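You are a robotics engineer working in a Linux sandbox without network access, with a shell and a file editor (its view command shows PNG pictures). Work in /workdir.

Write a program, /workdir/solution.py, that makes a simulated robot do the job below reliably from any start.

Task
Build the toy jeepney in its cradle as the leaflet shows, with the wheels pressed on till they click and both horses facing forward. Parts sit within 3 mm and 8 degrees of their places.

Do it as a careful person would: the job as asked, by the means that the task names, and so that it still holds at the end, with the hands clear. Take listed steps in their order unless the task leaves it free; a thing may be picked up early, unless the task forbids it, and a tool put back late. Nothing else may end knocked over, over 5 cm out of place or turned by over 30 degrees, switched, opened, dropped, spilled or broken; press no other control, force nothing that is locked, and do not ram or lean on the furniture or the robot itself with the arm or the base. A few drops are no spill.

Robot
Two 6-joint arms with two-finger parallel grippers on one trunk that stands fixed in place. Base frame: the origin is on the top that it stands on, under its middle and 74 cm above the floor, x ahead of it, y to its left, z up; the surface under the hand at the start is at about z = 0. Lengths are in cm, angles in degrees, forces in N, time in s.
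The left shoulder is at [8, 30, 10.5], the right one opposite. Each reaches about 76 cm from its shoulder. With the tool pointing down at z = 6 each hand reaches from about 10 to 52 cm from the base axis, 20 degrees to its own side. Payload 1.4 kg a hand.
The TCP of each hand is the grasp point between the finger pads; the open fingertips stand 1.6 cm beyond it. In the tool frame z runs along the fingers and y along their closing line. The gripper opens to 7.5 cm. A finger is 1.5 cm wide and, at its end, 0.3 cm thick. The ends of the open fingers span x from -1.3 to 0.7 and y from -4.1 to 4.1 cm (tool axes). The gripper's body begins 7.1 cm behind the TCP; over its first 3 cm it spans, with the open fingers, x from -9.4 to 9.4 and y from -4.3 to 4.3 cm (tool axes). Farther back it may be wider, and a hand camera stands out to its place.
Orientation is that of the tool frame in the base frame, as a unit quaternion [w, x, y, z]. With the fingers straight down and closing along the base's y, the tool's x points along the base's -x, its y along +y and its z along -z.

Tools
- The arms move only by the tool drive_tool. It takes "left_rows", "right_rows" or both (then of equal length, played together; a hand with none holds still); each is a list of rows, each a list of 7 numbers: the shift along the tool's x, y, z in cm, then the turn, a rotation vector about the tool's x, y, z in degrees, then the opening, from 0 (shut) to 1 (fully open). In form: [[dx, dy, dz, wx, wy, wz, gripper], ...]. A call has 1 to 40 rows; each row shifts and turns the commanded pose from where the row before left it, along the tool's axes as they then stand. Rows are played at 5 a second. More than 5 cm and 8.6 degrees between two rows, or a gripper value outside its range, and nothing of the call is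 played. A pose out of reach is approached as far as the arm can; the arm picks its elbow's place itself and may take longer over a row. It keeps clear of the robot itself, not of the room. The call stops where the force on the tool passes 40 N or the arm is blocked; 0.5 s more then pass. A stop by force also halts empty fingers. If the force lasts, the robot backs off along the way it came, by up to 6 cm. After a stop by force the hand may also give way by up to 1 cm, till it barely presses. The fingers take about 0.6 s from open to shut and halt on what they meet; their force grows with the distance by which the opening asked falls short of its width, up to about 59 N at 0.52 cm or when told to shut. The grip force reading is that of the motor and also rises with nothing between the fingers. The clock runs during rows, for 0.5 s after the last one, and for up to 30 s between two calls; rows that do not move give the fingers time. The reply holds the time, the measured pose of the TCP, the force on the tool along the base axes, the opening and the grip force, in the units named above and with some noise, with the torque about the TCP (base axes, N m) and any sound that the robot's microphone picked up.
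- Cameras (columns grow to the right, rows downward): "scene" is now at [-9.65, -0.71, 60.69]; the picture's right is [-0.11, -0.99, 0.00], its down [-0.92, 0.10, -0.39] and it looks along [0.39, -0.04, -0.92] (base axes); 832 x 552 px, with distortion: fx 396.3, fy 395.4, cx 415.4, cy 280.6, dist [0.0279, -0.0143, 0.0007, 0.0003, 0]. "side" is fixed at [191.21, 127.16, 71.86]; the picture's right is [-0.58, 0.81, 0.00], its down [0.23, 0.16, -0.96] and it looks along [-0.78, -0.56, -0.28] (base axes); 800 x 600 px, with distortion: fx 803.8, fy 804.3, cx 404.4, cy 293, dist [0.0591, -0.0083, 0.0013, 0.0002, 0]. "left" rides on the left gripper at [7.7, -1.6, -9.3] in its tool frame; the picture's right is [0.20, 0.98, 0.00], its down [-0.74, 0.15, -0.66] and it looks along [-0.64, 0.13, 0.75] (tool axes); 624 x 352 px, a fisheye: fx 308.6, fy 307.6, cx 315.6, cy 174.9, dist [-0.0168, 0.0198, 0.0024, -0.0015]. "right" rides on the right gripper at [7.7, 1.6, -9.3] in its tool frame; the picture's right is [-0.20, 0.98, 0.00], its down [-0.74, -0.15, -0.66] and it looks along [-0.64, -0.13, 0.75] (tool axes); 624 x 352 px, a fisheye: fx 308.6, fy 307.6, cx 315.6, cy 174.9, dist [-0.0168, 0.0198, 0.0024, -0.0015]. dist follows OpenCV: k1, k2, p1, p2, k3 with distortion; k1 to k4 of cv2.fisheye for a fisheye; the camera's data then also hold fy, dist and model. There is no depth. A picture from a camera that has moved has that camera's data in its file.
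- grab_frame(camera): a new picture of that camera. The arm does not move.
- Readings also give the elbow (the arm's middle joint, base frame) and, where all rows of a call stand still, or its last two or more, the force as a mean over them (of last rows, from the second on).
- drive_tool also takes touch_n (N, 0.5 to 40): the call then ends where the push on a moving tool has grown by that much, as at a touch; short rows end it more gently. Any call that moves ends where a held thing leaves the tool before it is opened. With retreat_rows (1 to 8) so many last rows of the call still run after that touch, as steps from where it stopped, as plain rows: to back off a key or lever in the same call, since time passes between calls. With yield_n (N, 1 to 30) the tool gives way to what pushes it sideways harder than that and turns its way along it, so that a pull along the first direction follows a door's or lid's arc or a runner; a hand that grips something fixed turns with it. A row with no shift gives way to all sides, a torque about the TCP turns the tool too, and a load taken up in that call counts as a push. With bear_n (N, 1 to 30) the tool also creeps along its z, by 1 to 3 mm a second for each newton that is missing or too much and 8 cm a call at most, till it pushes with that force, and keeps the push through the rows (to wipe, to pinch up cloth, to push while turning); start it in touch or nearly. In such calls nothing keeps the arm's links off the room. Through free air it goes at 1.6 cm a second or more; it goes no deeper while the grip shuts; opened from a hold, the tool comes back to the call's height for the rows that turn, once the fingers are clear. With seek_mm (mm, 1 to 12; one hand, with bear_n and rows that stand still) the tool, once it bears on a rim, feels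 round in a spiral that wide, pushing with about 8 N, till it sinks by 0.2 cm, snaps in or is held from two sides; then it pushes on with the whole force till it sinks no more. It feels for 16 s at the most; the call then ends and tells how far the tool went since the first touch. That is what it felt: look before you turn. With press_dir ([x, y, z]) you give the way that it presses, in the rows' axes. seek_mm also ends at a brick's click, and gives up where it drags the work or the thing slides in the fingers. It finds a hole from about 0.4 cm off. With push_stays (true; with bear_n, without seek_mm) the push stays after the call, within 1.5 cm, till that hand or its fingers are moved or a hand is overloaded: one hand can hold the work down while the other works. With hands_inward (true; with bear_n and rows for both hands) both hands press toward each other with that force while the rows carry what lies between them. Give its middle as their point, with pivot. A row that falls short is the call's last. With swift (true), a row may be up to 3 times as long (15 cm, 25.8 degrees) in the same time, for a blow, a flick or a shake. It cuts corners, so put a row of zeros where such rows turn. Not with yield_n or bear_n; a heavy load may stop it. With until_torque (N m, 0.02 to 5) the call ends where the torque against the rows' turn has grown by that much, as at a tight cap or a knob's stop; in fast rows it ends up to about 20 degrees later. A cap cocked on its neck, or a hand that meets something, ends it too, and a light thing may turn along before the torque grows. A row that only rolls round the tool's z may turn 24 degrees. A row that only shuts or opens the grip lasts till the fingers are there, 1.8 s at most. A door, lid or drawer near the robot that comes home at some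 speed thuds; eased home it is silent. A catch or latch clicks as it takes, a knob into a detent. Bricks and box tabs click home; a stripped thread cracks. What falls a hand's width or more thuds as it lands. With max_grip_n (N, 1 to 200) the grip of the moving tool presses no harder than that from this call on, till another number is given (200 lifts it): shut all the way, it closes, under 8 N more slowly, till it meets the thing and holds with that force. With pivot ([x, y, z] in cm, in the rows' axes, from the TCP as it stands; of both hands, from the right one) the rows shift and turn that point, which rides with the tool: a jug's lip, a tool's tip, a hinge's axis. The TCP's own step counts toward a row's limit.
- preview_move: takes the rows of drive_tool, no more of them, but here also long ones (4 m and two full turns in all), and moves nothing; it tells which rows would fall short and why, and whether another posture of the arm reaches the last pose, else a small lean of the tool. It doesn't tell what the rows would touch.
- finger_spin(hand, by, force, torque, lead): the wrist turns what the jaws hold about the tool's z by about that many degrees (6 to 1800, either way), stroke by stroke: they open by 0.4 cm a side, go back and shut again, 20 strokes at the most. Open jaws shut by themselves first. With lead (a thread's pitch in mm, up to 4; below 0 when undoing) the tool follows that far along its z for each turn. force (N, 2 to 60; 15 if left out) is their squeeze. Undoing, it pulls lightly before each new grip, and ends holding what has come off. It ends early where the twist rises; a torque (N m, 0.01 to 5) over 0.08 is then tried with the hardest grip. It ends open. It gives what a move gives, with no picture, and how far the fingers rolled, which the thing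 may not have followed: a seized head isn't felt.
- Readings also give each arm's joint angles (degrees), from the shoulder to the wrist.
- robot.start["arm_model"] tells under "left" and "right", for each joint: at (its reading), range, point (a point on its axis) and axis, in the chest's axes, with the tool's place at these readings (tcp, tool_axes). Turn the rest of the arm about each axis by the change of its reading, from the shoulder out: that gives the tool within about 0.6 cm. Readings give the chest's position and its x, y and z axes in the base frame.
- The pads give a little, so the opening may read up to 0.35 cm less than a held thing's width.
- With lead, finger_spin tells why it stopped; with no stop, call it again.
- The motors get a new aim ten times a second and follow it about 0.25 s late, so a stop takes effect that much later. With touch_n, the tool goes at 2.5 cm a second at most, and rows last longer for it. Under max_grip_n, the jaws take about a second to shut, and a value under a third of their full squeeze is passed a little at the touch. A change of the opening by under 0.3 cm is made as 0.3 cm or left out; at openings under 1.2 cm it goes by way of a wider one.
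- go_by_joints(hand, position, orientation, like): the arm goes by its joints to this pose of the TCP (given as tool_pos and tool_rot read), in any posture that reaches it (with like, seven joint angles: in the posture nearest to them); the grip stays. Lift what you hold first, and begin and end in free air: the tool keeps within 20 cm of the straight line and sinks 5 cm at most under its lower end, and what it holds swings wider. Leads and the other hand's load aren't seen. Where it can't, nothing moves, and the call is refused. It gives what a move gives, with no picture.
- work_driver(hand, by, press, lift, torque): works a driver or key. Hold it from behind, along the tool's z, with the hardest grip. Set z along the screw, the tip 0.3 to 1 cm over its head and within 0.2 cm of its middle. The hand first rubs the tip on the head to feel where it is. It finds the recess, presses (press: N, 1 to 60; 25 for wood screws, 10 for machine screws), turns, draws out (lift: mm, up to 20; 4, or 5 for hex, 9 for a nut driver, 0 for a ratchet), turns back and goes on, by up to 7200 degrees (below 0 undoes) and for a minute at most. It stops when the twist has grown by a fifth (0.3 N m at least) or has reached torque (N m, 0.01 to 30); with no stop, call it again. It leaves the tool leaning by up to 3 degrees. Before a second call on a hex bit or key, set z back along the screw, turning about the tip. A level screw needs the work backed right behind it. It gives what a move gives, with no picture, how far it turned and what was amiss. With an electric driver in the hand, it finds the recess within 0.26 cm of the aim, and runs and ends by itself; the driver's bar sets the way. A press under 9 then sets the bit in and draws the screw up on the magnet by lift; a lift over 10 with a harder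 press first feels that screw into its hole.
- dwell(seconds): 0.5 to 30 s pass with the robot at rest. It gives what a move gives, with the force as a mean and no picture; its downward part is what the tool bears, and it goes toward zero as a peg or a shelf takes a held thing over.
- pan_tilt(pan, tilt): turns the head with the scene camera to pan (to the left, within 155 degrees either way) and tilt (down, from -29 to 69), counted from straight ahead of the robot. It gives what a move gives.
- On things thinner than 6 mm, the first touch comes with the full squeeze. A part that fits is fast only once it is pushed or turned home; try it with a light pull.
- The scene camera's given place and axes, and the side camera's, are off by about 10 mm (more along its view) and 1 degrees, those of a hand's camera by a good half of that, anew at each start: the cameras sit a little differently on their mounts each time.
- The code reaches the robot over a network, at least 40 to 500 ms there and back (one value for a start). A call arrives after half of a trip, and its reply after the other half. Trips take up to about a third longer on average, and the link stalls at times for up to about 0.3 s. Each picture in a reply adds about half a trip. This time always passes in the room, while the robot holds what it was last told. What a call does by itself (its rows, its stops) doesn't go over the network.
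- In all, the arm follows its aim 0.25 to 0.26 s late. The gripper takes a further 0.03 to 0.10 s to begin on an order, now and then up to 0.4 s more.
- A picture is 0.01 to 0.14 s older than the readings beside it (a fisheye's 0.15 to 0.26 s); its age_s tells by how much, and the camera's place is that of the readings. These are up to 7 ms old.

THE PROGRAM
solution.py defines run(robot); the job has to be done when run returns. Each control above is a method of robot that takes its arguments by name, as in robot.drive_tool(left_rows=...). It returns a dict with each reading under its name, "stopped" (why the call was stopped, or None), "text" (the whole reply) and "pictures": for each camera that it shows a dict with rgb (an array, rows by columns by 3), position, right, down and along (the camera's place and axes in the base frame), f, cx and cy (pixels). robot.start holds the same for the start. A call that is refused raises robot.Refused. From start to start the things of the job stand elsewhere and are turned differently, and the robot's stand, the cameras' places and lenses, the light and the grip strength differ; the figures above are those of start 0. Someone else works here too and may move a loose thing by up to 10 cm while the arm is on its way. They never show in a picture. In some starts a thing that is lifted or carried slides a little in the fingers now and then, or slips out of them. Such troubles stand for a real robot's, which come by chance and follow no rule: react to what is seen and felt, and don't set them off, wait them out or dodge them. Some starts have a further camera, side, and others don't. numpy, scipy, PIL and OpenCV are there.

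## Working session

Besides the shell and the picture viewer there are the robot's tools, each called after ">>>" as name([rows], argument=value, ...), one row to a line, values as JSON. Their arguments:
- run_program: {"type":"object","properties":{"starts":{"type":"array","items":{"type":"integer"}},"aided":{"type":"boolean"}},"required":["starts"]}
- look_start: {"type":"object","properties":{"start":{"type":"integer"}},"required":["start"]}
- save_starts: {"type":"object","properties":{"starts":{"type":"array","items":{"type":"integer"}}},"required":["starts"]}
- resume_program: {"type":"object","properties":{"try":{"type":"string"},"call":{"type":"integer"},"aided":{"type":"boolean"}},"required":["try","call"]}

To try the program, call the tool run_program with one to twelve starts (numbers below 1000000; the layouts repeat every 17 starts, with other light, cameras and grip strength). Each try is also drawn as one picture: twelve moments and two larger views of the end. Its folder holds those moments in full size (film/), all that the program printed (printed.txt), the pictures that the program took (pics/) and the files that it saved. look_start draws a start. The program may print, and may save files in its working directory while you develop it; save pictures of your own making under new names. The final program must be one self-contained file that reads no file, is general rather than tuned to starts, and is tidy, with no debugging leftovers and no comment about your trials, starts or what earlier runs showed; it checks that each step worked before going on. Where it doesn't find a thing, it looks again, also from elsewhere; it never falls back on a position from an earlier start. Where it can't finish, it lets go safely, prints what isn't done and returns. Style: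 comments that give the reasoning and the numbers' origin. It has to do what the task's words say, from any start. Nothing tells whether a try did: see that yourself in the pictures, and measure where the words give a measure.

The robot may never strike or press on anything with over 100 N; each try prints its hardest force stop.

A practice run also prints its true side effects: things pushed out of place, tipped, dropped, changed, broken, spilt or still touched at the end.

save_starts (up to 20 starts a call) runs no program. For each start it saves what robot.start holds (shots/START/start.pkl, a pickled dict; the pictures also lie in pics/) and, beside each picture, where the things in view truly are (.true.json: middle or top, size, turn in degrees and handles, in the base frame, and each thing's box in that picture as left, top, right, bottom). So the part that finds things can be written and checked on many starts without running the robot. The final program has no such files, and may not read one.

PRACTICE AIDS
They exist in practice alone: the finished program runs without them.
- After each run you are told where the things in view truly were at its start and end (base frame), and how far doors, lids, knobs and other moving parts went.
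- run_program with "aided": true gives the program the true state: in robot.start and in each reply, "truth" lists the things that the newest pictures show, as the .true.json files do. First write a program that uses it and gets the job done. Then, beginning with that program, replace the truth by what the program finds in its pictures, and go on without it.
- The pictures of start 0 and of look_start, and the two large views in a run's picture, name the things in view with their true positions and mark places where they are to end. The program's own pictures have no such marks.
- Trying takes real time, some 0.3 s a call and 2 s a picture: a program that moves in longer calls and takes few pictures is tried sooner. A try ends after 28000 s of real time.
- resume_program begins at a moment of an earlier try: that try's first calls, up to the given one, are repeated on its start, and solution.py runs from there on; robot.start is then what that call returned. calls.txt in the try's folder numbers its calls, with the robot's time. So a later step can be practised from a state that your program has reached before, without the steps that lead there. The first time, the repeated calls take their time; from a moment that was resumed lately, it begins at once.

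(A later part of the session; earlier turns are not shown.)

```bash
cd /workdir; export OMP_NUM_THREADS=1; awk '$1>=233 && $1<=285' runs/011_start7/log.txt | sed 's/in hand.*//' | cut -c1-215
```

```text
 233  373.5  23.2m l rows 4  lag -0.20 0.16 0.13 | 0.1 0.3 0.2 F -1 -1 1 w 0.59  
 234  373.5  23.3m   look hand 0.59/1.1/683, panel! 0.31/1.1/477, chassis 0.44/0.7/285, right board 0.82/1.4/78, sign 0.82/1.2/120 || true 4.1 -3.6 9.1 yaw -1 err -0.05 0.01 -0.05
 235  375.5  23.4m l rows 2  lag -0.22 0.30 0.12 | -0.1 0.1 0.1 F 1 1 1 w 0.59  
 236  376.5  23.4m l rows 2  lag -0.25 0.24 0.09 | -0.1 -0.1 0.1 F -2 0 -1 w 0.59  
 236  376.5  23.4m   hover -0.03 0.06 1.08 | 0.0 0.2 -0.0 
 237  378.1  23.5m l rows 5  lag -0.17 0.31 0.27 | -0.1 0.1 0.2 F 2 -1 6 w 0.59  
 237  378.1  23.5m   seated 0.05 -0.07 0.54 | -0.0 -0.3 0.1 
 238  379.4  23.6m l rows 4  lag -0.25 0.34 0.52 | -0.4 0.5 0.3 F -5 1 8 w 0.59  
 238  379.4  23.6m   seated -0.10 -0.05 0.16 | -0.4 -0.3 0.1 
 239  379.4  23.7m   look hand 0.54/1.2/670, panel! 0.30/2.0/475, chassis 0.36/1.4/284, right board 0.85/1.4/94, sign 0.79/1.7/132 || true 4.3 -3.6 8.2 yaw 0 err -0.25 0.04 -0.16 CHASSIS z 3.9
 240  382.9  23.8m l rows 8  lag -0.19 0.27 -0.08 | -0.2 0.1 -0.3 F 0 -0 -1 w 1.41  
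 241  382.9  23.9m   look hand 0.69/0.7/834, chassis! 0.30/1.0/289, panel 0.39/1.4/290, right board 0.77/0.7/54, sign 0.88/1.8/93 || true 4.3 -3.5 8.3 yaw 1 err -0.12 0.04 -0.43
 241  382.9  23.9m   LEFT panel 0.00 0.04 0.00 | -0.7 0.6 0.7
 241  382.9  23.9m MOVE panel left cost 0.1 grip -0.25 0.00 5.87 | 0.0 170.0 0.0 skew 0 0 0 to chassis
 242  387.0  24.0m l rows 10  lag -0.26 0.20 0.08 | -0.1 -0.4 0.2 F 2 3 2 w 1.92  
 243  387.0  24.1m   look hand 0.64/0.2/811, left board 0.77/1.4/639, panel 0.72/0.7/276, chassis 0.39/0.6/385 || true -8.1 28.2 3.9 yaw 5 err 0.24 -0.08 0.13
 244  389.2  24.1m l rows 4  lag -0.28 0.13 0.05 | 0.1 -0.0 0.1 F -1 -0 1 w 1.92  
 245  389.2  24.2m   look hand 0.66/0.2/800, left board 0.77/1.4/692, panel 0.73/0.7/328, chassis! 0.34/0.7/329 || true -8.1 28.2 3.9 yaw 5 err 0.25 -0.08 0.12
 246  391.4  24.2m l rows 5  lag -0.29 0.19 0.28 | 0.1 0.3 -0.4 F -1 1 1 w 1.92  
 247  392.6  24.3m l rows 2  lag -0.24 0.23 0.16 | 0.2 0.2 -0.0 F -1 0 2 w 0.59  
 247  392.6  24.3m   gripped 0.59 of 0.66 off -0.03 -0.12 -0.10 | -0.1 -0.3 0.1
 248  394.2  24.3m l rows 5  lag -0.20 0.14 -0.05 | 0.0 0.2 -0.0 F -0 1 -1 w 0.59  
 249  394.2  24.4m   look hand 0.53/1.0/694, panel 0.43/1.6/401, chassis! 0.34/0.7/293, left board 0.75/1.0/492 || true -8.0 28.2 5.2 yaw 5 err 0.30 -0.07 0.11
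 250  397.8  24.5m l rows 10  lag -0.00 0.38 0.19 | -0.2 0.3 -0.1 F -2 -0 -1 w 0.59  
 251  397.8  24.6m   look hand 0.55/1.1/691, panel 0.51/0.5/415, chassis! 0.34/0.7/51, sign 0.76/0.6/69 || true 4.0 3.2 10.7 yaw 0 err 0.04 -0.01 -0.10
 252  400.2  24.7m l rows 4  lag -0.28 0.51 0.06 | -0.2 -0.2 -0.1 F 2 0 -1 w 0.59  
 253  400.2  24.7m   look hand 0.60/1.1/690, panel 0.44/0.8/411, chassis! 0.08/0.3/128, sign 0.96/0.8/51 || true 3.9 3.4 8.9 yaw 1 err -0.02 0.02 -0.05
 254  402.2  24.8m l rows 2  lag -0.27 0.50 0.07 | -0.1 -0.1 0.1 F 2 -0 1 w 0.59  
 254  402.2  24.8m   hover 0.03 0.01 1.10 | 0.0 -0.2 0.2 
 255  403.8  24.9m l rows 5  lag -0.22 0.40 0.16 | -0.2 0.1 0.4 F 2 -0 1 w 0.59  
 255  403.8  24.9m   seated 0.06 0.08 0.45 | -0.1 -0.2 0.3 
 256  405.1  25.0m l rows 4  lag -0.16 0.34 0.17 | -0.4 0.0 0.3 F -4 -0 -1 w 0.59  
 256  405.1  25.0m   seated 0.06 0.03 -0.02 | -0.2 0.1 -0.2 
 257  405.1  25.1m   look hand 0.41/0.9/689, panel 0.40/0.4/408, chassis! 0.10/0.4/138 || true 4.2 3.7 7.9 yaw 0 err 0.01 -0.12 -0.05
 258  407.9  25.2m l rows 4  lag -0.13 0.38 0.06 | -0.4 0.0 0.2 F -2 -0 -2 w 0.59  
 259  408.9  25.3m l rows 2  lag -0.13 0.37 0.06 | -0.3 0.0 -0.2 F 4 -0 2 w 0.59  
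 260  408.9  25.3m   look hand 0.57/1.1/695, panel 0.43/0.3/410, chassis! 0.32/0.7/125, sign 0.71/2.0/54 || true 4.1 3.7 9.0 yaw 0 err 0.08 -0.05 -0.02
 261  411.2  25.4m l rows 2  lag -0.13 0.33 0.07 | -0.1 0.0 -0.2 F 2 1 -0 w 0.59  
 261  411.2  25.4m   hover -0.00 0.06 1.11 | 0.2 0.0 -0.0 
 262  412.8  25.5m l rows 5  lag -0.16 0.22 0.31 | 0.1 -0.0 -0.3 F 4 -1 7 w 0.59  
 262  412.8  25.5m   seated -0.08 0.13 0.58 | 0.2 0.0 -0.0 
 263  413.9  25.6m l rows 3  lag -0.28 0.21 -0.02 | 0.1 -0.1 -0.3 F -2 0 -2 w 0.59  
 264  414.9  25.6m l rows 2  lag -0.31 0.11 -0.12 | 0.1 -0.0 -0.2 F 1 -2 -2 w 0.59  
 265  414.9  25.7m   look hand 0.59/1.1/695, panel 0.43/0.8/426, chassis! 0.20/0.5/146, sign 0.93/1.4/41 || true 3.9 3.6 8.9 yaw 0 err 0.04 -0.03 0.01
 266  417.2  25.8m l rows 2  lag -0.25 0.13 0.01 | -0.2 -0.3 -0.4 F 0 0 -3 w 0.59  
 267  418.2  25.8m l rows 2  lag -0.29 0.30 0.08 | -0.3 -0.4 -0.4 F 4 1 1 w 0.59  
 268  419.2  25.8m l rows 2  lag -0.29 0.38 0.16 | -0.2 -0.5 -0.1 F 3 0 1 w 0.59  
 268  419.2  25.8m   hover -0.19 -0.09 1.18 | 0.0 0.1 0.2 
 269  421.0  25.9m l rows 6  lag -0.15 0.36 0.39 | -0.1 0.5 0.1 F 3 -1 12 w 0.59  
 269  421.0  25.9m   seated 0.04 -0.04 0.59 | -0.1 -1.0 0.2 
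 270  422.2  26.0m l rows 3  lag -0.19 0.32 0.07 | -0.1 0.5 0.1 F 1 -1 0 w 0.59  
 271  423.1  26.0m l rows 2  lag -0.21 0.32 0.12 | -0.1 0.3 0.1 F -2 1 -1 w 0.59  
 272  423.1  26.1m   look hand 0.60/1.0/706, panel 0.41/1.2/439, chassis! 0.14/1.1/114, sign 0.95/0.4/47 || true 4.2 3.6 9.1 yaw 1 err 0.02 -0.05 -0.02
 273  425.4  26.2m l rows 2  lag -0.32 0.31 -0.03 | 0.1 -0.2 0.0 F 4 0 1 w 0.59  
 274  426.4  26.2m l rows 2  lag -0.29 0.27 0.04 | 0.1 -0.2 0.1 F 5 -0 1 w 0.59  
 274  426.4  26.2m   hover 0.17 0.07 1.17 | 0.0 -0.0 0.1 
 275  428.4  26.3m l rows 6  lag -0.28 0.21 0.15 | 0.2 -0.3 0.2 F 1 -0 1 w 0.59  
 275  428.4  26.3m   seated 0.13 0.09 0.47 | 0.0 0.1 0.1 
 276  429.8  26.4m l rows 4  lag -0.32 0.21 0.23 | 0.1 -0.1 0.1 F 5 0 5 w 0.59  
 276  429.8  26.4m   seated 0.11 0.03 0.01 | -0.1 -0.3 -0.1 
 277  429.8  26.5m   look hand 0.60/1.0/710, panel 0.40/0.2/444, chassis! 0.06/1.1/122 || true 4.2 3.6 7.9 yaw 0 err 0.05 -0.03 -0.03
 278  432.3  26.6m l rows 4  lag -0.24 0.26 -0.01 | 0.1 0.2 -0.0 F -0 -0 -2 w 0.59  
 279  433.3  26.6m l rows 2  lag -0.16 0.27 0.05 | 0.0 0.3 -0.1 F 3 -0 0 w 0.59  
 280  433.3  26.7m   look hand 0.60/1.0/716, panel 0.42/0.4/442, chassis! 0.31/0.3/140, sign 0.86/0.6/37 || true 4.1 3.7 9.1 yaw 0 err 0.06 -0.03 -0.03
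 281  435.7  26.8m l rows 2  lag -0.23 0.26 0.07 | -0.2 0.1 -0.2 F 3 -0 1 w 0.59  
 281  435.7  26.8m   hover -0.13 0.14 1.11 | -0.2 0.3 -0.2 
 282  437.3  26.9m l rows 5  lag -0.12 0.31 0.12 | -0.3 0.1 -0.1 F 4 0 1 w 0.59  
 282  437.3  26.9m   seated 0.06 0.08 0.44 | -0.1 0.0 0.1 
 283  438.4  26.9m l rows 3  lag -0.12 0.36 0.17 | -0.4 0.6 -0.0 F 0 0 4 w 0.59  
 283  438.4  26.9m   seated 0.01 0.08 -0.01 | -0.2 -0.6 0.1 
 284  438.4  27.0m   look hand 0.59/1.0/718, panel 0.40/0.6/440, chassis! 0.12/1.1/143 || true 4.1 3.7 7.9 yaw 1 err 0.02 -0.07 -0.05
 285  441.1  27.1m l rows 4  lag -0.16 0.32 -0.02 | -0.4 0.3 -0.2 F -4 -0 -2 w 0.59  
```

```bash
cd /workdir; cat ov.py; ls runs/011_start7 | tr '\n' ' ' | cut -c1-1500
```

```text
# overlays of looks: ov.py run n1 n2 ... [x=scale] [c=x,y,w,h] [raw] [cols=3]
from load import *
a=sys.argv[2:]; o=dict(x.split('=') for x in a if '=' in x); run=glob.glob(f'/workdir/runs/*{sys.argv[1]}')[-1]; ims=[]; ns=[x for x in a if x.isdigit()]
sc=float(o.get('x',1)); crop=eval(o['c']) if 'c' in o else None
for n in ns:
    im,lens,scene=pickle.load(open(f'{run}/o{int(n):04d}.pkl','rb')); lens.image=im
    ims.append(draw(None,Shot(None,None,None,lens),sc,crop,float(o.get('g',.75)),[] if 'raw' in a else [(Shape(s),T) for s,T in scene]))
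mont(ims,int(o.get('cols',3)),ns)
calls.txt ck_0.pkl ck_1.pkl ck_10.pkl ck_2.pkl ck_3.pkl ck_4.pkl ck_5.pkl ck_6.pkl ck_7.pkl ck_8.pkl ck_9.pkl film film.png log.txt o0021.pkl o0023.pkl o0025.pkl o0027.pkl o0029.pkl o0033.pkl o0035.pkl o0037.pkl o0045.pkl o0047.pkl o0049.pkl o0053.pkl o0055.pkl o0057.pkl o0065.pkl o0067.pkl o0070.pkl o0074.pkl o0076.pkl o0078.pkl o0087.pkl o0089.pkl o0092.pkl o0096.pkl o0098.pkl o0100.pkl o0109.pkl o0111.pkl o0113.pkl o0115.pkl o0119.pkl o0121.pkl o0123.pkl o0129.pkl o0131.pkl o0133.pkl o0135.pkl o0137.pkl o0142.pkl o0144.pkl o0146.pkl o0150.pkl o0152.pkl o0154.pkl o0156.pkl o0158.pkl o0160.pkl o0163.pkl o0168.pkl o0170.pkl o0172.pkl o0177.pkl o0179.pkl o0181.pkl o0183.pkl o0185.pkl o0190.pkl o0192.pkl o0196.pkl o0198.pkl o0200.pkl o0202.pkl o0207.pkl o0209.pkl o0211.pkl o0216.pkl o0219.pkl o0221.pkl o0223.pkl o0226.pkl o0230.pkl o0232.pkl o0234.pkl o0239.pkl o0241.pkl o0243.pkl o0245.pkl o0249.pkl o0251.pkl o0253.pkl o0257.pkl o0260.pkl o0265.pkl o0272.pkl o0277.pkl o0280.pkl o0284.pkl o0287.pkl o0292.pkl o0296.pkl o0300.pkl o0302.pkl o0306.pkl o0309.pkl o0315.pkl o0321.pkl o0324.pkl o0330.pkl o0333.pkl o0340.pkl o0344.pkl o0347.pkl o0354.pkl o0359.pkl o0362.pkl o0364.pkl o0368.pkl o0371.pkl o0377.pkl o0380.pkl o0384.pkl o0387.pkl o0393.pkl o0396.pkl o0403.pkl o0407.pkl o0409.pkl o0412.pkl o0414.pkl o0416.pkl o0420.pkl o0422.pkl o0426.pkl o0429.pkl o0432.pkl o0437.pkl o0439.pkl o0441.pkl pics printed.txt rec.pkl solution.py 
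```

```bash
cd /workdir; export OMP_NUM_THREADS=1; python ov.py 011_start7 232 239 241 253 x=1.5 cols=2
```

```text
(no output)
```

View /workdir/v/m.jpg

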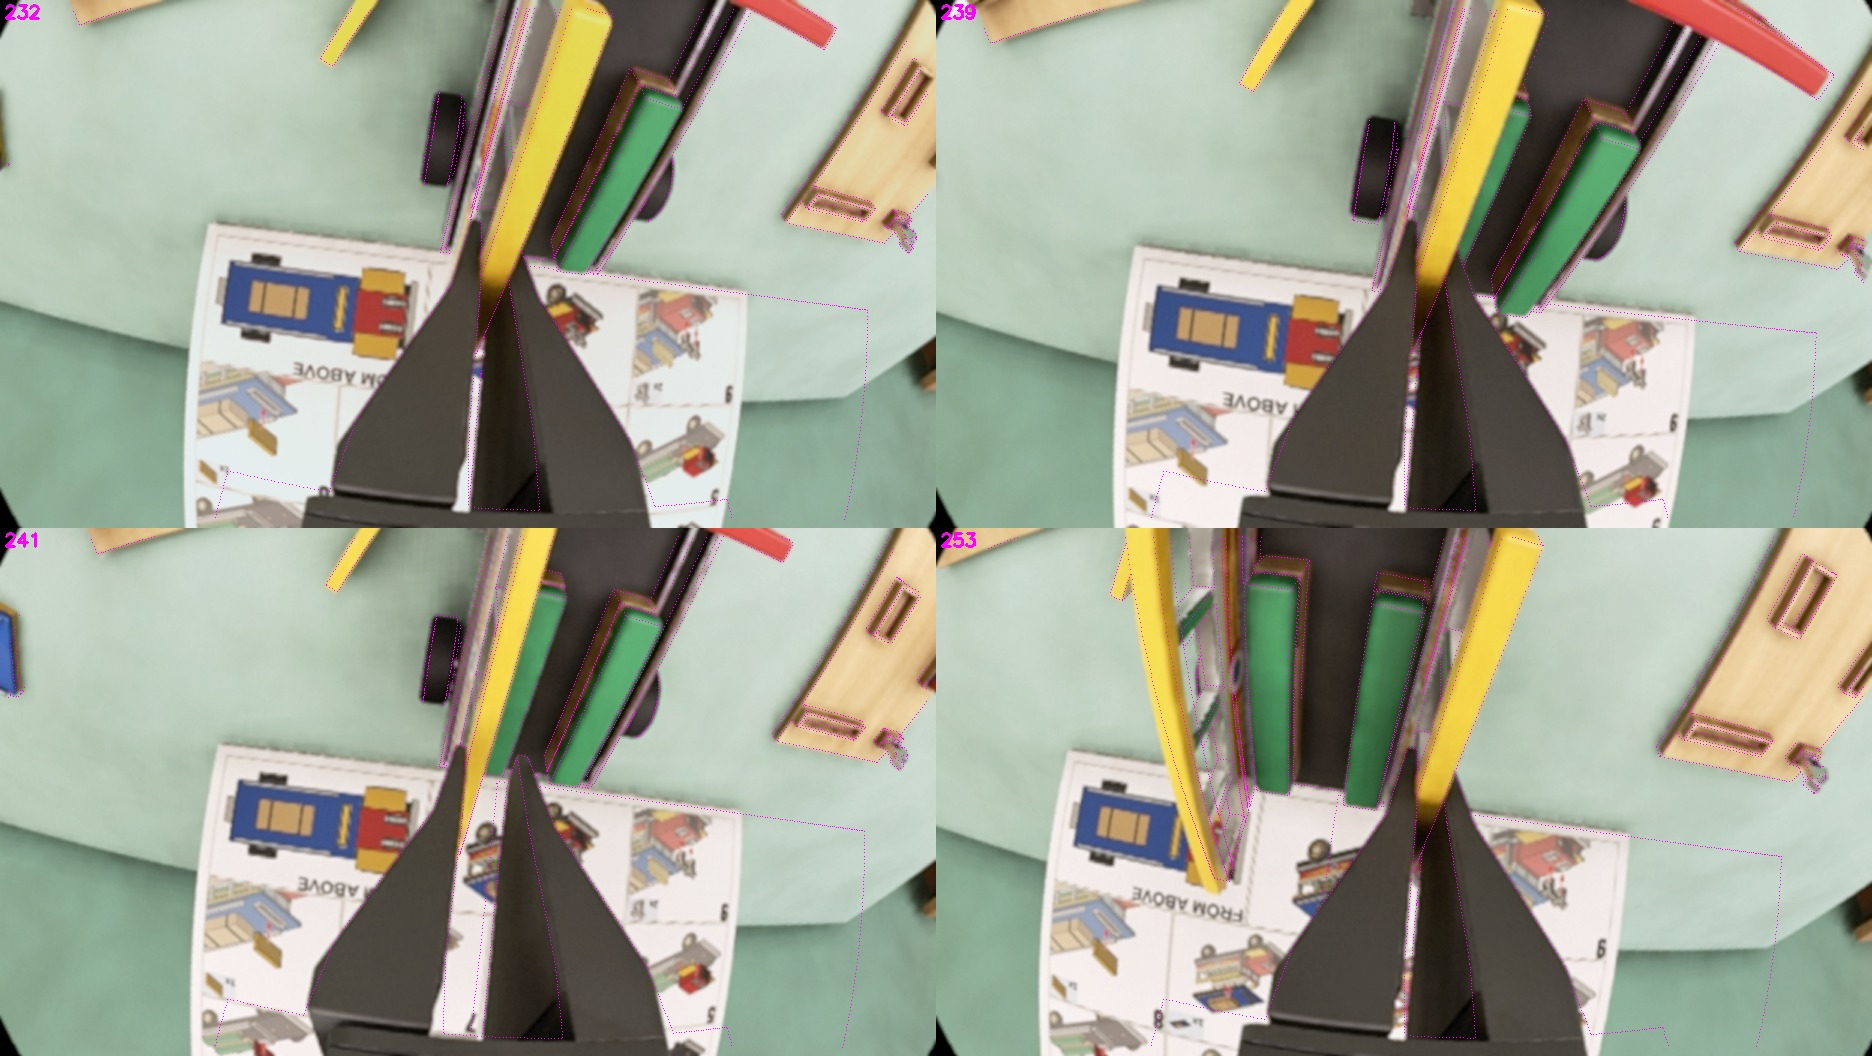

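```bash
cd /workdir; cat > ins.py <<'EOF'
# summary of insertion attempts: ins.py RUNPREFIX [kinds]
import sys,glob,re
for d in sorted(glob.glob(f'/workdir/runs/{sys.argv[1]}*')):
    kind=None; last=''; out=[]
    for l in open(d+'/log.txt'):
        w=l.split()
        if 'MOVE' in w: kind=w[4]; show=len(sys.argv)<3 or kind in sys.argv[2:]; cnt=0; show and out.append(f"\n {w[0]} {kind} {w[5][0]} c{w[7]} skew {' '.join(w[-5:-2])} to {w[-1]}:")
        elif kind and show:
            if 'look' in w and 'err' in w: last=' '.join(w[w.index('err')+1:][:3]); tr=' '.join(w[w.index('true')+1:][:3])
            if 'hover' in w:
                cnt+=1
                if cnt<=5: out.append(f"\n     {w[0]} hover[{' '.join(w[4:7])}] err[{last}]")
            elif 'seated' in w and cnt<=5: out.append(f" ->[{' '.join(w[4:7])}]")
            elif 'press' in w and cnt<=5: out.append(f" p{w[4]}:{w[5]}")
            elif 'LEFT' in w: out.append(f"\n     LEFT after {cnt} true {tr} err {last}")
            elif 'SETBACK' in w: out.append('\n     SETBACK '+' '.join(w[4:]))
    if out: print(d[-11:],''.join(out))
EOF
python ins.py 011 wheel bench | cut -c1-150
```

```text
/011_start1 
 18 wheel l c2.4 skew 0 0 0 to chassis:
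     SETBACK the wheel sits in the fingers otherwise than planned
 28 wheel l c8.4 skew 0 0 to to board:
     33 hover[-0.04 -0.04 1.06] err[-0.01 0.06 -0.06] ->[0.16 -0.03 0.35] ->[-0.03 0.04 0.01]
     LEFT after 1 true -15.8 9.3 3.0 err -0.05 0.01 0.00
 38 wheel l c2.4 skew 0 0 0 to chassis:
     53 hover[0.08 1.37 0.04] err[-0.09 -0.09 0.16] ->[0.12 0.73 0.05] p10:0.50
     59 hover[0.00 1.39 0.05] err[-0.08 -0.03 0.15] ->[0.04 0.86 0.02] p10:0.52
     67 hover[-0.04 1.31 0.19] err[-0.06 -0.02 0.16] ->[0.02 0.66 0.16] p10:-0.15 p16:-0.46 p22:-0.79
 74 wheel l c0.8 skew 0 0 0 to chassis:
     89 hover[-0.04 1.36 -0.02] err[0.01 0.08 0.06] ->[-0.11 0.76 -0.05] p10:0.58
     96 hover[0.03 1.36 0.05] err[0.06 -0.06 0.04] ->[-0.12 0.80 -0.07] p10:0.63
     104 hover[-0.05 1.33 0.22] err[-0.03 -0.05 0.09] ->[0.02 0.69 0.11] p10:-0.17 p16:-0.56
 110 wheel l c0.6 skew 0 0 0 to chassis:
     124 hover[-0.04 1.38 -0.02] err[-0.05 0.01 0.05] ->[-0.05 0.81 0.00] p10:0.01 p16:-0.28
 146 wheel l c0.8 skew 0 0 0 to chassis:
     161 hover[-0.10 1.34 0.15] err[-0.01 -0.00 0.07] ->[0.06 0.63 0.03] p10:-0.30 p16:-0.62
 167 bench l c0.8 skew 0 0 0 to chassis:
     185 hover[0.10 0.05 1.27] err[0.02 0.00 0.01] ->[-0.04 0.02 0.42] ->[-0.04 0.02 0.07]
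     LEFT after 1 true 5.6 -2.0 5.9 err 0.08 0.04 -0.06
 190 bench l c1.2 skew 0 0 0 to chassis:
     204 hover[0.09 0.02 1.12] err[-0.02 0.04 -0.02] ->[0.00 -0.08 0.62]
     209 hover[-0.02 -0.09 1.11] err[0.01 -0.12 -0.04] ->[-0.03 -0.08 0.39] ->[-0.02 0.00 0.07]
     LEFT after 2 true 5.6 1.9 5.9 err 0.02 0.02 -0.06
011_start16 
 23 bench l c6.8 skew 16 0 0 to chassis:
     SETBACK the bench sits in the fingers otherwise than planned
 31 bench l c6.7 skew 0 0 0 to table:
     LEFT after 0 true -1.7 -36.6 1.1 err -0.26 -0.05 -0.03
 39 bench l c1.4 skew 0 0 0 to chassis:
     57 hover[0.04 0.01 1.10] err[-0.07 0.03 -0.08] ->[-0.09 0.03 0.44] ->[-0.08 0.02 0.14]
     LEFT after 1 true 5.7 -1.9 5.9 err -0.02 0.02 -0.06
     SETBACK the bench is not where it was
 74 bench l c18.0 skew 8 0 -35 to chassis:
     SETBACK the bench is not where it was
 86 bench l c18.1 skew 8 0 -35 to chassis:
     SETBACK the bench is not where it was
 98 bench l c18.2 skew 8 0 -35 to chassis:
     SETBACK the bench is not where it was
 110 bench l c18.1 skew 8 0 -35 to chassis:
     SETBACK the bench is not where it was
 122 bench l c18.1 skew 8 0 -35 to chassis:
     SETBACK the bench is not where it was
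 134 bench l c18.0 skew 8 0 -35 to chassis:
     SETBACK the bench is not where it was
 146 bench l c18.0 skew 8 0 -35 to chassis:
     SETBACK the bench is not where it was
 158 bench l c18.1 skew 8 0 -35 to chassis:
     SETBACK the bench is not where it was
 170 bench l c18.1 skew 8 0 -35 to chassis:
     SETBACK the bench is not where it was
/011_start2 
 18 bench l c2.0 skew 0 0 0 to chassis:
     36 hover[0.12 0.01 1.23] err[-0.11 -0.03 -0.04] ->[-0.02 -0.12 0.45] ->[-0.03 -0.04 0.06]
     LEFT after 1 true 5.7 -1.9 5.9 err -0.08 0.02 -0.06
/011_start3 
 41 bench l c20.4 skew -16 0 35 to chassis:
     SETBACK the bench is not where it was
 60 bench l c21.1 skew -16 0 35 to chassis:
     77 hover[-0.23 -0.06 1.18] err[0.06 -0.09 0.25] ->[-0.13 -0.15 0.71]
     84 hover[0.21 -0.03 1.00] err[0.04 -0.04 0.06] ->[0.00 0.02 0.48] ->[-0.12 0.06 0.09]
     92 hover[0.13 0.09 1.12] err[0.11 0.02 -0.02] ->[-0.03 -0.04 0.66]
     99 hover[-0.10 0.08 1.04] err[0.18 -0.13 0.03] ->[-0.58 -0.11 0.79]
     106 hover[0.03 -0.23 1.21] err[0.06 0.03 -0.02] ->[-0.20 -0.27 0.83]
     SETBACK the bench does not go into its place
 131 bench l c1.2 skew 0 0 0 to chassis:
     138 hover[-0.12 -0.07 1.19] err[0.10 0.09 -0.01] ->[-0.04 -0.02 0.51] ->[-0.02 0.02 0.11]
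     147 hover[0.03 0.02 1.01] err[0.04 0.09 0.07] ->[0.01 -0.11 0.58]
     154 hover[0.17 0.13 1.09] err[0.04 0.11 0.12] ->[-0.05 -0.14 0.55]
     161 hover[-0.05 0.00 1.08] err[0.16 -0.04 0.03] ->[-0.23 0.14 0.34] ->[-0.21 -0.00 0.06]
     169 hover[0.00 -0.12 1.20] err[-0.03 -0.00 -0.07] ->[-0.01 -0.11 0.60]
     SETBACK the bench does not go into its place
 192 bench l c1.2 skew 0 0 0 to chassis:
     199 hover[-0.13 -0.07 1.20] err[-0.17 0.19 -0.16] ->[-0.01 -0.05 0.71]
     206 hover[0.07 0.02 1.02] err[0.02 0.02 -0.03] ->[-0.02 -0.08 0.70]
     213 hover[0.10 -0.04 1.17] err[0.03 0.08 -0.01] ->[-0.02 -0.08 0.68]
     220 hover[-0.01 0.08 0.88] err[0.13 -0.09 -0.02] ->[-0.13 0.04 0.50] ->[-0.11 -0.05 0.03]
     229 hover[0.06 -0.19 1.09] err[-0.00 0.05 -0.10] ->[-0.10 0.04 0.66]
     SETBACK the bench does not go into its place
 249 bench l c1.2 skew 0 0 0 to chassis:
     254 hover[0.03 -0.02 1.08] err[0.03 -0.03 -0.05] ->[-0.06 -0.05 0.48] ->[-0.05 0.00 0.03]
     260 hover[0.01 -0.04 1.14] err[-0.02 0.01 -0.02] ->[-0.00 0.08 0.62]
     267 hover[0.19 -0.09 1.07] err[0.01 0.05 -0.06] ->[0.02 -0.00 0.48] ->[0.01 0.13 0.08]
     275 hover[-0.11 -0.02 1.06] err[0.08 -0.12 -0.06] ->[-0.09 0.12 0.39] ->[-0.13 0.10 -0.03]
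     284 hover[-0.01 -0.17 1.02] err[0.01 0.00 -0.02] ->[-0.11 -0.27 0.71]
     SETBACK the bench does not go into its place
 304 bench l c1.2 skew 0 0 0 to chassis:
     310 hover[-0.06 -0.00 1.10] err[-0.01 0.05 -0.11] ->[-0.07 -0.07 0.56]
     317 hover[-0.01 -0.01 1.15] err[0.05 0.06 -0.03] ->[-0.03 -0.08 0.59]
     323 hover[0.20 0.07 1.09] err[0.01 0.06 -0.09] ->[0.02 -0.08 0.63]
     327 hover[-0.17 0.02 1.18] err[0.09 -0.12 -0.08] ->[-0.08 0.08 0.57]
     331 hover[0.02 -0.15 1.06] err[-0.02 0.12 -0.00] ->[0.05 -0.08 0.67]
     SETBACK the bench does not go into its place
 353 bench l c1.2 skew 0 0 0 to chassis:
     360 hover[-0.12 -0.01 1.13] err[0.03 0.02 -0.10] ->[-0.08 -0.03 0.33] ->[-0.01 -0.08 0.00]
     366 hover[-0.04 -0.02 1.06] err[0.09 0.06 0.00] ->[0.03 -0.03 0.69]
     373 hover[0.28 0.01 1.07] err[0.03 0.10 -0.04] ->[-0.00 -0.05 0.66]
     380 hover[-0.04 0.13 0.89] err[0.07 -0.01 -0.12] ->[-0.13 -0.13 0.59]
     387 hover[-0.01 -0.18 1.18] err[0.02 0.13 -0.04] ->[-0.02 -0.07 0.53] ->[0.01 -0.09 0.04]
     SETBACK the bench does not go into its place
 409 bench l c1.2 skew 0 0 0 to chassis:
     414 hover[0.00 -0.05 1.14] err[0.05 -0.02 -0.07] ->[-0.06 -0.02 0.34] ->[-0.02 -0.03 0.07]
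     423 hover[0.07 -0.01 1.08] err[0.08 0.00 -0.06] ->[-0.16 0.02 0.72]
     430 hover[0.20 -0.04 1.14] err[0.10 -0.09 -0.10] ->[0.02 -0.02 0.65]
     435 hover[-0.09 0.01 1.11] err[0.14 -0.04 -0.10] ->[0.02 -0.19 0.41] ->[-0.17 0.00 -0.02]
     441 hover[-0.03 -0.09 1.10] err[0.02 0.06 -0.06] ->[0.03 -0.11 0.62]
     LEFT after 8 true 5.7 2.1 5.9 err -0.08 -0.10 -0.06
     SETBACK the bench was not found
/011_start5 
 148 bench l c1.2 skew 0 0 0 to chassis:
     165 hover[0.04 0.05 1.23] err[0.04 -0.09 0.00] ->[-0.06 0.05 0.13] ->[-0.04 -0.09 0.10]
     LEFT after 1 true 5.7 -2.0 5.9 err -0.03 0.07 -0.06
/011_start6 
 100 bench l c1.8 skew 0 0 0 to chassis:
     118 hover[0.04 -0.05 1.11] err[-0.12 0.00 0.03] ->[0.00 0.06 0.35] ->[-0.06 -0.06 0.11]
     LEFT after 1 true 5.7 -1.9 5.9 err -0.07 0.01 -0.06
 123 bench l c8.7 skew 0 0 0 to table:
     LEFT after 0 true 10.0 -24.7 1.1 err 0.02 0.14 0.02
 142 bench l c1.2 skew 0 0 0 to chassis:
     159 hover[-0.04 0.05 1.04] err[-0.03 -0.02 -0.05] ->[0.03 -0.01 0.61]
     166 hover[-0.06 0.01 1.03] err[-0.08 0.03 0.02] ->[0.01 -0.04 0.41] ->[-0.04 0.01 0.07]
     LEFT after 2 true 5.7 1.9 5.9 err -0.07 0.03 -0.06
/011_start7 
 25 wheel l c0.6 skew 0 0 0 to chassis:
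     40 hover[-0.05 1.37 0.03] err[-0.01 0.04 -0.06] ->[0.01 0.75 -0.02] p10:-0.23
 45 wheel l c0.8 skew 0 0 0 to chassis:
     59 hover[-0.00 1.36 -0.04] err[-0.07 -0.06 -0.01] ->[0.01 0.74 -0.05] p10:-0.21 p16:-0.61
 65 wheel l c0.6 skew 0 0 0 to chassis:
     81 hover[-0.01 1.39 -0.02] err[-0.06 0.06 0.03] ->[-0.00 0.58 0.07] p10:-0.00 p16:-0.29
 87 wheel l c0.8 skew 0 0 0 to chassis:
     103 hover[-0.08 1.36 0.07] err[0.00 -0.02 0.02] ->[-0.02 0.83 -0.09] p10:-0.19 p16:-0.66
 109 bench l c0.8 skew 0 0 0 to chassis:
     126 hover[0.12 -0.01 1.16] err[0.03 0.01 -0.11] ->[0.04 0.08 0.43] ->[-0.02 -0.02 0.07]
     LEFT after 1 true 5.6 -2.0 5.9 err 0.04 0.05 -0.06
 131 bench l c3.2 skew 0 0 0 to chassis:
     147 hover[-0.00 -0.07 1.11] err[0.00 -0.05 -0.00] ->[0.05 -0.13 0.29] ->[0.05 -0.03 0.07]
     LEFT after 1 true 5.6 1.9 5.9 err 0.09 0.03 -0.05
/011_start8 
 18 bench l c4.7 skew 0 0 0 to chassis:
     37 hover[0.05 0.13 1.25] err[-0.26 0.03 -0.05] ->[-0.15 -0.21 0.45] ->[-0.03 -0.10 0.12]
     LEFT after 1 true 5.7 -2.0 5.9 err 0.05 0.05 -0.06
 42 bench l c4.0 skew 0 0 0 to chassis:
     60 hover[-0.02 0.04 0.99] err[0.03 0.02 -0.13] ->[-0.03 0.11 0.46] ->[0.00 0.06 0.07]
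     LEFT after 1 true 5.7 2.0 5.9 err 0.03 -0.01 -0.05
```

```bash
cd /workdir; python ins.py 011 windscreen bonnet horse sign | cut -c1-130
```

```text
/011_start0 
 128 sign l c7.3 skew 0 0 -10 to roof:
     143 hover[0.05 -0.04 1.04] err[-0.08 -0.09 -0.03] ->[0.01 -0.09 0.43] ->[0.05 0.01 0.05]
     LEFT after 1 true -3.9 -0.1 12.9 err -0.11 -0.02 0.00
     SETBACK there is no way to bring the windscreen to its place
     SETBACK there is no way to bring the windscreen to its place
     SETBACK there is no way to bring the windscreen to its place
     SETBACK there is no way to bring the windscreen to its place
     SETBACK there is no way to bring the windscreen to its place
     SETBACK there is no way to bring the windscreen to its place
     SETBACK there is no way to bring the windscreen to its place
     SETBACK there is no way to bring the windscreen to its place
     SETBACK there is no way to bring the windscreen to its place
     SETBACK there is no way to bring the windscreen to its place
/011_start1 
 130 sign l c5.0 skew 0 0 0 to table:
     LEFT after 0 true -4.3 -40.3 1.3 err -0.26 -0.04 0.13
 214 windscreen l c0.2 skew 0 0 0 to chassis:
     228 hover[-0.03 -0.03 1.13] err[-0.01 0.00 -0.08] ->[0.02 -0.03 0.49] ->[-0.00 -0.03 -0.05]
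     LEFT after 1 true -4.4 -0.0 7.9 err -0.05 0.01 -0.05
 233 bonnet l c7.7 skew 0 0 0 to table:
     LEFT after 0 true -5.5 31.9 2.0 err -0.12 -0.08 0.15
 250 bonnet l c0.8 skew 0 0 0 to chassis:
     265 hover[-0.02 -0.03 1.07] err[-0.19 -0.05 0.00] ->[0.08 0.05 0.72]
     270 hover[0.07 -0.02 1.15] err[-0.13 -0.07 0.02] ->[-0.03 -0.06 0.66]
     277 hover[-0.20 0.03 1.07] err[-0.20 -0.10 0.02] ->[-0.04 -0.01 0.26] ->[-0.13 0.01 -0.02]
     LEFT after 3 true -8.8 0.1 6.8 err -0.13 -0.02 -0.01
011_start10 
 18 bonnet l c0.1 skew 0 0 0 to chassis:
     31 hover[-0.03 -0.02 1.16] err[-0.17 -0.02 0.05] ->[-0.01 -0.01 0.68]
     36 hover[0.00 -0.01 1.15] err[-0.24 0.02 0.01] ->[-0.11 -0.03 0.33] ->[-0.07 -0.05 0.03]
     LEFT after 2 true -8.7 0.0 6.8 err -0.16 -0.00 -0.01
 41 horse l c0.5 skew 0 0 0 to bonnet:
     55 hover[0.06 0.04 1.04] err[0.29 0.04 0.09] ->[0.01 0.03 0.72]
     59 hover[0.04 0.01 1.16] err[0.29 0.00 0.10] ->[-0.14 -0.05 0.73]
     63 hover[-0.06 -0.01 1.11] err[0.27 0.09 0.15] ->[-0.19 -0.02 0.79]
     67 hover[0.16 0.04 1.02] err[0.19 0.04 0.17] ->[0.06 0.00 0.75]
     72 hover[-0.03 0.20 1.13] err[0.23 0.04 0.21] ->[-0.11 0.14 0.87]
     SETBACK the horse does not go into its place
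 94 horse l c0.8 skew 0 0 0 to bonnet:
     99 hover[-0.01 -0.05 1.12] err[-0.02 0.14 -0.01] ->[0.00 0.01 0.35] ->[0.03 0.05 0.09]
     LEFT after 1 true -10.7 -1.7 10.0 err 0.03 0.06 -0.14
 104 horse l c0.5 skew 0 0 0 to bonnet:
     119 hover[0.11 0.04 1.16] err[0.07 0.05 -0.14] ->[-0.12 -0.08 0.64]
     125 hover[-0.02 -0.03 1.15] err[0.04 0.05 -0.12] ->[0.01 0.05 0.34] ->[0.01 0.03 0.07]
     LEFT after 2 true -10.8 1.5 10.0 err 0.11 0.09 -0.14
 205 sign l c3.0 skew 0 0 0 to roof:
     220 hover[-0.02 0.03 1.11] err[-0.07 0.02 0.04] ->[-0.05 0.18 0.46] ->[-0.28 0.26 0.14]
     229 hover[-0.07 -0.05 1.06] err[-0.05 -0.01 0.04] ->[-0.04 -0.06 0.49] ->[-0.32 0.32 0.14]
     235 hover[0.02 0.14 1.08] err[-0.03 0.03 -0.05] ->[-0.03 0.12 0.48] ->[-0.26 0.52 0.22]
     244 hover[0.04 -0.08 1.09] err[-0.04 -0.02 0.02] ->[-0.03 0.01 0.61]
     250 hover[0.15 -0.02 1.07] err[-0.09 -0.01 -0.04] ->[0.03 0.09 0.32] ->[0.07 0.09 0.03]
     LEFT after 5 true -4.0 0.2 12.9 err -0.07 -0.07 -0.01
011_start16 
 182 bonnet l c3.2 skew 0 0 0 to chassis:
     SETBACK the bonnet is not where it was
 192 bonnet l c3.7 skew 0 0 0 to chassis:
     SETBACK the bonnet is not where it was
 203 bonnet l c6.0 skew 8 0 0 to chassis:
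     SETBACK the bonnet is not where it was
 211 bonnet l c6.0 skew 8 0 0 to chassis:
     SETBACK the bonnet is not where it was
 219 bonnet l c6.0 skew 8 0 0 to chassis:
     SETBACK the bonnet is not where it was
 229 bonnet l c6.4 skew 8 0 0 to chassis:
     SETBACK the bonnet is not where it was
 235 bonnet l c6.4 skew 8 0 0 to chassis:
     SETBACK the bonnet is not where it was
 243 bonnet l c6.4 skew 8 0 0 to chassis:
     SETBACK the bonnet is not where it was
 249 bonnet l c6.4 skew 8 0 0 to chassis:
     SETBACK the bonnet is not where it was
 257 bonnet l c6.4 skew 8 0 0 to chassis:
     SETBACK the bonnet is not where it was
 265 bonnet l c11.4 skew 8 0 0 to table:
     SETBACK the bonnet is not where it was
 271 bonnet l c11.4 skew 8 0 0 to table:
     SETBACK the bonnet is not where it was
 279 bonnet l c11.4 skew 8 0 0 to table:
     SETBACK the bonnet is not where it was
 285 bonnet l c11.4 skew 8 0 0 to table:
     SETBACK the bonnet is not where it was
 293 bonnet l c11.4 skew 8 0 0 to table:
     SETBACK the bonnet is not where it was
 301 bonnet l c11.4 skew 8 0 0 to table:
     SETBACK the bonnet is not where it was
 309 bonnet l c11.4 skew 8 0 0 to table:
     SETBACK the bonnet is not where it was
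 315 bonnet l c11.4 skew 8 0 0 to table:
     SETBACK the bonnet is not where it was
 323 bonnet l c11.4 skew 8 0 0 to table:
/011_start2 
 148 bonnet l c16.8 skew -16 0 10 to table:
     SETBACK something is in the way of the bonnet
 156 bonnet l c16.8 skew -16 0 10 to table:
     LEFT after 0 true -19.4 5.6 2.0 err 0.01 -0.05 -0.00
 175 bonnet l c0.3 skew 0 0 0 to chassis:
     190 hover[-0.04 -0.07 1.09] err[-0.21 -0.01 -0.00] ->[0.03 0.06 0.65]
     197 hover[-0.01 0.03 1.13] err[-0.32 0.02 0.01] ->[-0.05 -0.06 0.65]
     202 hover[-0.16 -0.02 1.06] err[-0.25 -0.00 -0.02] ->[-0.17 0.02 0.49] ->[-0.13 0.01 0.02]
     LEFT after 3 true -8.7 -0.1 6.8 err -0.23 0.05 -0.01
/011_start6 
 18 windscreen l c0.4 skew 0 0 0 to chassis:
     35 hover[0.02 -0.07 1.06] err[-0.08 -0.09 -0.14] ->[0.05 -0.11 0.53] ->[-0.06 0.07 -0.09]
     LEFT after 1 true -4.4 0.0 7.9 err -0.08 -0.03 -0.05
 40 bonnet l c1.3 skew 0 0 0 to chassis:
     55 hover[-0.05 0.00 1.11] err[-0.20 0.04 -0.03] ->[-0.10 0.01 0.40] ->[-0.07 -0.03 0.03]
     LEFT after 1 true -8.8 0.0 6.8 err -0.17 0.02 -0.01
 60 horse l c0.2 skew 0 0 0 to bonnet:
     75 hover[-0.04 0.02 1.04] err[-0.07 0.02 0.00] ->[0.08 -0.02 0.47] ->[-0.02 -0.03 0.17]
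     LEFT after 1 true -10.7 -1.6 10.0 err -0.05 0.10 -0.16
 80 horse l c0.8 skew 0 0 0 to bonnet:
     95 hover[0.10 0.03 1.11] err[-0.05 0.01 -0.00] ->[-0.00 -0.05 0.50] ->[-0.03 0.03 0.09]
     LEFT after 1 true -10.7 1.6 10.0 err 0.11 0.05 -0.14
/011_start7 
 158 windscreen l c0.1 skew 0 0 0 to chassis:
     174 hover[0.06 -0.01 1.08] err[-0.07 0.05 -0.26] ->[-0.08 -0.08 0.43] ->[0.04 -0.06 -0.09]
     LEFT after 1 true -4.4 0.1 7.9 err -0.03 -0.07 -0.05
 179 bonnet l c5.5 skew 0 0 0 to table:
     LEFT after 0 true -29.7 -35.3 2.0 err 0.55 -0.14 0.14
 196 bonnet l c0.5 skew 0 0 0 to chassis:
     212 hover[-0.02 -0.01 1.04] err[-0.21 -0.11 -0.12] ->[-0.05 0.02 0.57]
     216 hover[0.07 -0.01 1.16] err[-0.18 -0.05 -0.05] ->[-0.09 0.02 0.29] ->[-0.04 0.05 -0.05]
     LEFT after 2 true -8.7 0.2 6.8 err -0.21 -0.14 -0.02
/011_start8 
 65 windscreen l c2.8 skew 0 0 0 to chassis:
     81 hover[-0.01 0.03 1.02] err[-0.10 0.04 0.02] ->[-0.01 0.06 0.38] ->[-0.01 -0.08 0.03]
     LEFT after 1 true -4.5 -0.1 7.9 err 0.03 0.05 -0.04
 86 bonnet l c3.0 skew -8 0 0 to chassis:
     SETBACK the bonnet is not where it was
 90 bonnet l c0.6 skew 0 0 0 to chassis:
     107 hover[0.20 -0.00 1.18] err[-0.20 0.08 0.04] ->[-0.12 -0.16 0.38] ->[-0.08 0.02 0.03]
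     LEFT after 1 true -8.8 0.0 6.8 err -0.13 0.02 -0.01
 112 horse l c1.7 skew 0 0 0 to bonnet:
     126 hover[0.02 0.01 1.15] err[0.05 0.04 -0.11] ->[-0.01 -0.06 0.25] ->[-0.01 0.07 0.09]
     LEFT after 1 true -10.7 -1.6 10.0 err 0.13 0.05 -0.15
 131 horse l c8.8 skew 8 0 -10 to bonnet:
     148 hover[0.00 -0.08 1.10] err[-0.02 0.00 -0.03] ->[-0.04 -0.06 0.32] ->[0.08 0.02 0.17]
     LEFT after 1 true -10.7 1.6 10.0 err -0.02 -0.02 -0.13
```

```bash
cd /workdir; python ins.py 011 panel roof | cut -c1-130 | awk '/SETBACK/{c++} /011_/{c=0} c<2'
```

```text
/011_start0 
 27 panel l c2.2 skew 0 0 0 to chassis:
     44 hover[-0.03 -0.11 1.07] err[-0.12 0.02 0.11] ->[0.34 -0.47 0.46] ->[0.37 -0.31 0.24]
     52 hover[-0.13 0.09 0.95] err[-0.22 -0.00 0.01] ->[-0.01 0.04 0.52] ->[-0.18 0.07 0.16]
     LEFT after 2 true 4.2 -3.5 7.9 err -0.09 0.00 -0.04
 57 panel l c0.5 skew 0 0 0 to chassis:
     69 hover[0.01 -0.03 1.15] err[-0.01 0.05 -0.08] ->[0.07 -0.07 0.41] ->[0.02 -0.04 0.03]
     LEFT after 1 true 4.2 3.6 7.9 err -0.04 -0.01 -0.03
 74 roof r c6.5 skew 0 0 0 to table:
     SETBACK the arm was stopped
 93 roof r c8.2 skew 0 0 0 to table:
/011_start1 
 282 panel l c0.1 skew 0 0 0 to chassis:
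     295 hover[-0.01 -0.04 1.15] err[0.08 0.05 -0.08] ->[-0.01 -0.15 0.53] ->[0.06 -0.26 0.28]
     300 hover[-0.08 0.03 1.12] err[0.11 -0.01 -0.02] ->[0.04 0.00 0.33] ->[0.05 0.01 -0.02]
     LEFT after 2 true 4.1 -3.5 7.9 err 0.04 -0.03 -0.03
 305 panel l c0.1 skew 0 0 0 to chassis:
     319 hover[0.04 -0.07 1.11] err[-0.06 -0.07 0.11] ->[-0.09 0.01 0.43] ->[0.07 -0.03 0.09]
     328 hover[0.19 -0.19 1.08] err[-1.56 -0.05 -0.07] ->[0.60 0.01 0.58]
     335 hover[-0.22 -0.05 0.99] err[0.27 0.32 -0.13] ->[-0.11 -0.09 0.50] ->[0.00 -0.04 0.15]
     LEFT after 3 true 3.9 3.5 8.3 err 0.21 -0.01 -0.44
 340 roof l c6.1 skew 0 0 20 to chassis:
     355 hover[-0.04 0.06 1.15] err[-0.38 -0.10 0.08] ->[-0.07 0.08 0.48] ->[-0.00 -0.04 0.23]
     362 hover[0.01 0.01 1.09] err[-0.29 -0.13 0.08] ->[-0.24 0.03 0.65]
     368 hover[-0.11 0.01 1.15] err[-0.25 -0.04 0.05] ->[-0.27 0.05 0.52] ->[-0.17 -0.07 0.18]
     377 hover[0.28 0.04 1.19] err[-0.21 -0.01 0.06] ->[0.02 0.22 0.53] ->[0.12 0.03 0.21]
     384 hover[0.03 0.07 1.09] err[-0.15 -0.12 -0.00] ->[-0.27 0.31 0.57]
     SETBACK the roof does not go into its place
 405 roof l c0.2 skew 0 0 0 to chassis:
     412 hover[0.10 0.03 1.13] err[-0.19 -0.23 -0.03] ->[-0.13 0.04 0.67]
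     417 hover[0.00 -0.06 1.12] err[-0.29 -0.37 -0.01] ->[-0.15 0.10 0.46] ->[0.05 0.05 0.19]
     425 hover[-0.08 -0.03 1.12] err[-0.18 -0.17 -0.03] ->[-0.29 0.02 0.55] ->[-0.04 0.03 0.19]
     433 hover[0.18 -0.02 1.07] err[-0.17 -0.16 -0.06] ->[0.14 0.29 0.57]
     439 hover[-0.06 0.21 1.07] err[-0.19 -0.27 -0.06] ->[0.10 0.11 0.45] ->[0.12 0.17 0.25]
     LEFT after 7 true 3.2 0.2 12.3 err -0.02 -0.15 -0.04
 460 roof l c0.3 skew 0 0 0 to chassis:
011_start10 
 130 panel l c0.1 skew 0 0 0 to chassis:
     143 hover[0.06 -0.07 1.12] err[-0.03 0.05 0.03] ->[-0.05 0.02 0.40] ->[0.08 -0.03 0.11]
     LEFT after 1 true 4.2 -3.6 7.9 err -0.05 0.05 -0.03
 148 panel l c0.1 skew 0 0 0 to chassis:
     163 hover[0.12 0.09 1.13] err[-0.08 -0.08 0.08] ->[-0.07 -0.06 0.37] ->[-0.09 -0.08 0.07]
     LEFT after 1 true 4.1 3.5 7.9 err 0.05 0.06 -0.03
 168 roof r c5.2 skew 0 0 0 to table:
     LEFT after 0 true -3.5 -40.0 1.5 err -0.15 0.04 0.00
 185 roof l c0.2 skew 0 0 0 to chassis:
     200 hover[0.06 0.06 1.11] err[0.05 -0.04 -0.02] ->[0.05 -0.02 0.22] ->[-0.08 0.04 0.15]
     LEFT after 1 true 3.2 0.1 11.9 err 0.05 -0.08 -0.03
/011_start4 
 18 panel l c0.5 skew 0 0 0 to chassis:
     32 hover[-0.03 -0.07 1.13] err[-1.31 0.01 -0.37] ->[0.07 0.01 0.46] ->[0.14 -0.00 0.13]
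     LEFT after 1 true 5.7 -3.5 8.3 err -1.51 0.05 -0.43
 37 panel l c1.6 skew 0 0 0 to chassis:
     54 hover[-0.09 -0.03 1.08] err[-0.07 -0.06 -0.01] ->[0.12 -0.05 0.58]
     60 hover[-0.09 -0.05 1.08] err[-0.16 -0.03 -0.08] ->[-0.03 -0.06 0.36] ->[-0.05 0.07 -0.00]
     LEFT after 2 true 4.2 3.6 7.9 err 0.02 -0.02 -0.03
 65 roof l c0.5 skew 0 0 0 to chassis:
     83 hover[0.08 -0.04 1.11] err[0.11 -0.07 -0.04] ->[0.28 -0.20 0.74]
     90 hover[0.04 0.01 1.11] err[-0.07 0.05 -0.03] ->[0.18 -0.15 0.68]
     95 hover[-0.17 0.00 1.16] err[-0.08 0.04 0.05] ->[-0.14 -0.20 0.58]
     102 hover[0.23 -0.06 1.07] err[-0.05 0.04 -0.04] ->[0.11 -0.28 0.65]
     107 hover[0.00 0.21 1.14] err[0.07 -0.02 0.01] ->[0.26 0.00 0.70]
     SETBACK the roof does not go into its place
 126 roof l c2.1 skew 0 0 0 to chassis:
     133 hover[0.10 0.01 1.09] err[0.04 0.02 -0.02] ->[0.17 -0.13 0.72]
     138 hover[0.00 -0.05 1.07] err[0.07 0.02 0.06] ->[-0.02 -0.07 0.58]
/011_start7 
 221 panel l c0.1 skew 0 0 0 to chassis:
     236 hover[-0.03 0.06 1.08] err[-0.05 0.01 -0.05] ->[0.05 -0.07 0.54] ->[-0.10 -0.05 0.16]
     LEFT after 1 true 4.3 -3.5 8.3 err -0.12 0.04 -0.43
 241 panel l c0.1 skew 0 0 0 to chassis:
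     254 hover[0.03 0.01 1.10] err[-0.02 0.02 -0.05] ->[0.06 0.08 0.45] ->[0.06 0.03 -0.02]
     261 hover[-0.00 0.06 1.11] err[0.08 -0.05 -0.02] ->[-0.08 0.13 0.58]
     268 hover[-0.19 -0.09 1.18] err[0.04 -0.03 0.01] ->[0.04 -0.04 0.59]
     274 hover[0.17 0.07 1.17] err[0.02 -0.05 -0.02] ->[0.13 0.09 0.47] ->[0.11 0.03 0.01]
     281 hover[-0.13 0.14 1.11] err[0.06 -0.03 -0.03] ->[0.06 0.08 0.44] ->[0.01 0.08 -0.01]
     SETBACK the panel does not go into its place
 298 panel l c0.1 skew 0 0 0 to chassis:
     303 hover[-0.09 -0.00 1.05] err[0.07 -0.10 -0.06] ->[0.11 0.13 0.43] ->[0.06 -0.08 -0.01]
     311 hover[-0.03 -0.01 1.03] err[-0.02 0.08 -0.04] ->[-0.04 0.02 0.59]
     318 hover[-0.12 -0.03 1.16] err[0.03 -0.03 -0.05] ->[-0.07 0.02 0.47] ->[0.07 -0.02 0.17]
     327 hover[0.24 -0.03 1.11] err[-0.11 0.07 -0.15] ->[-0.09 0.15 0.35] ->[-0.05 0.12 0.01]
     336 hover[-0.16 0.19 0.98] err[-0.01 0.13 -0.17] ->[0.02 0.10 0.57]
```

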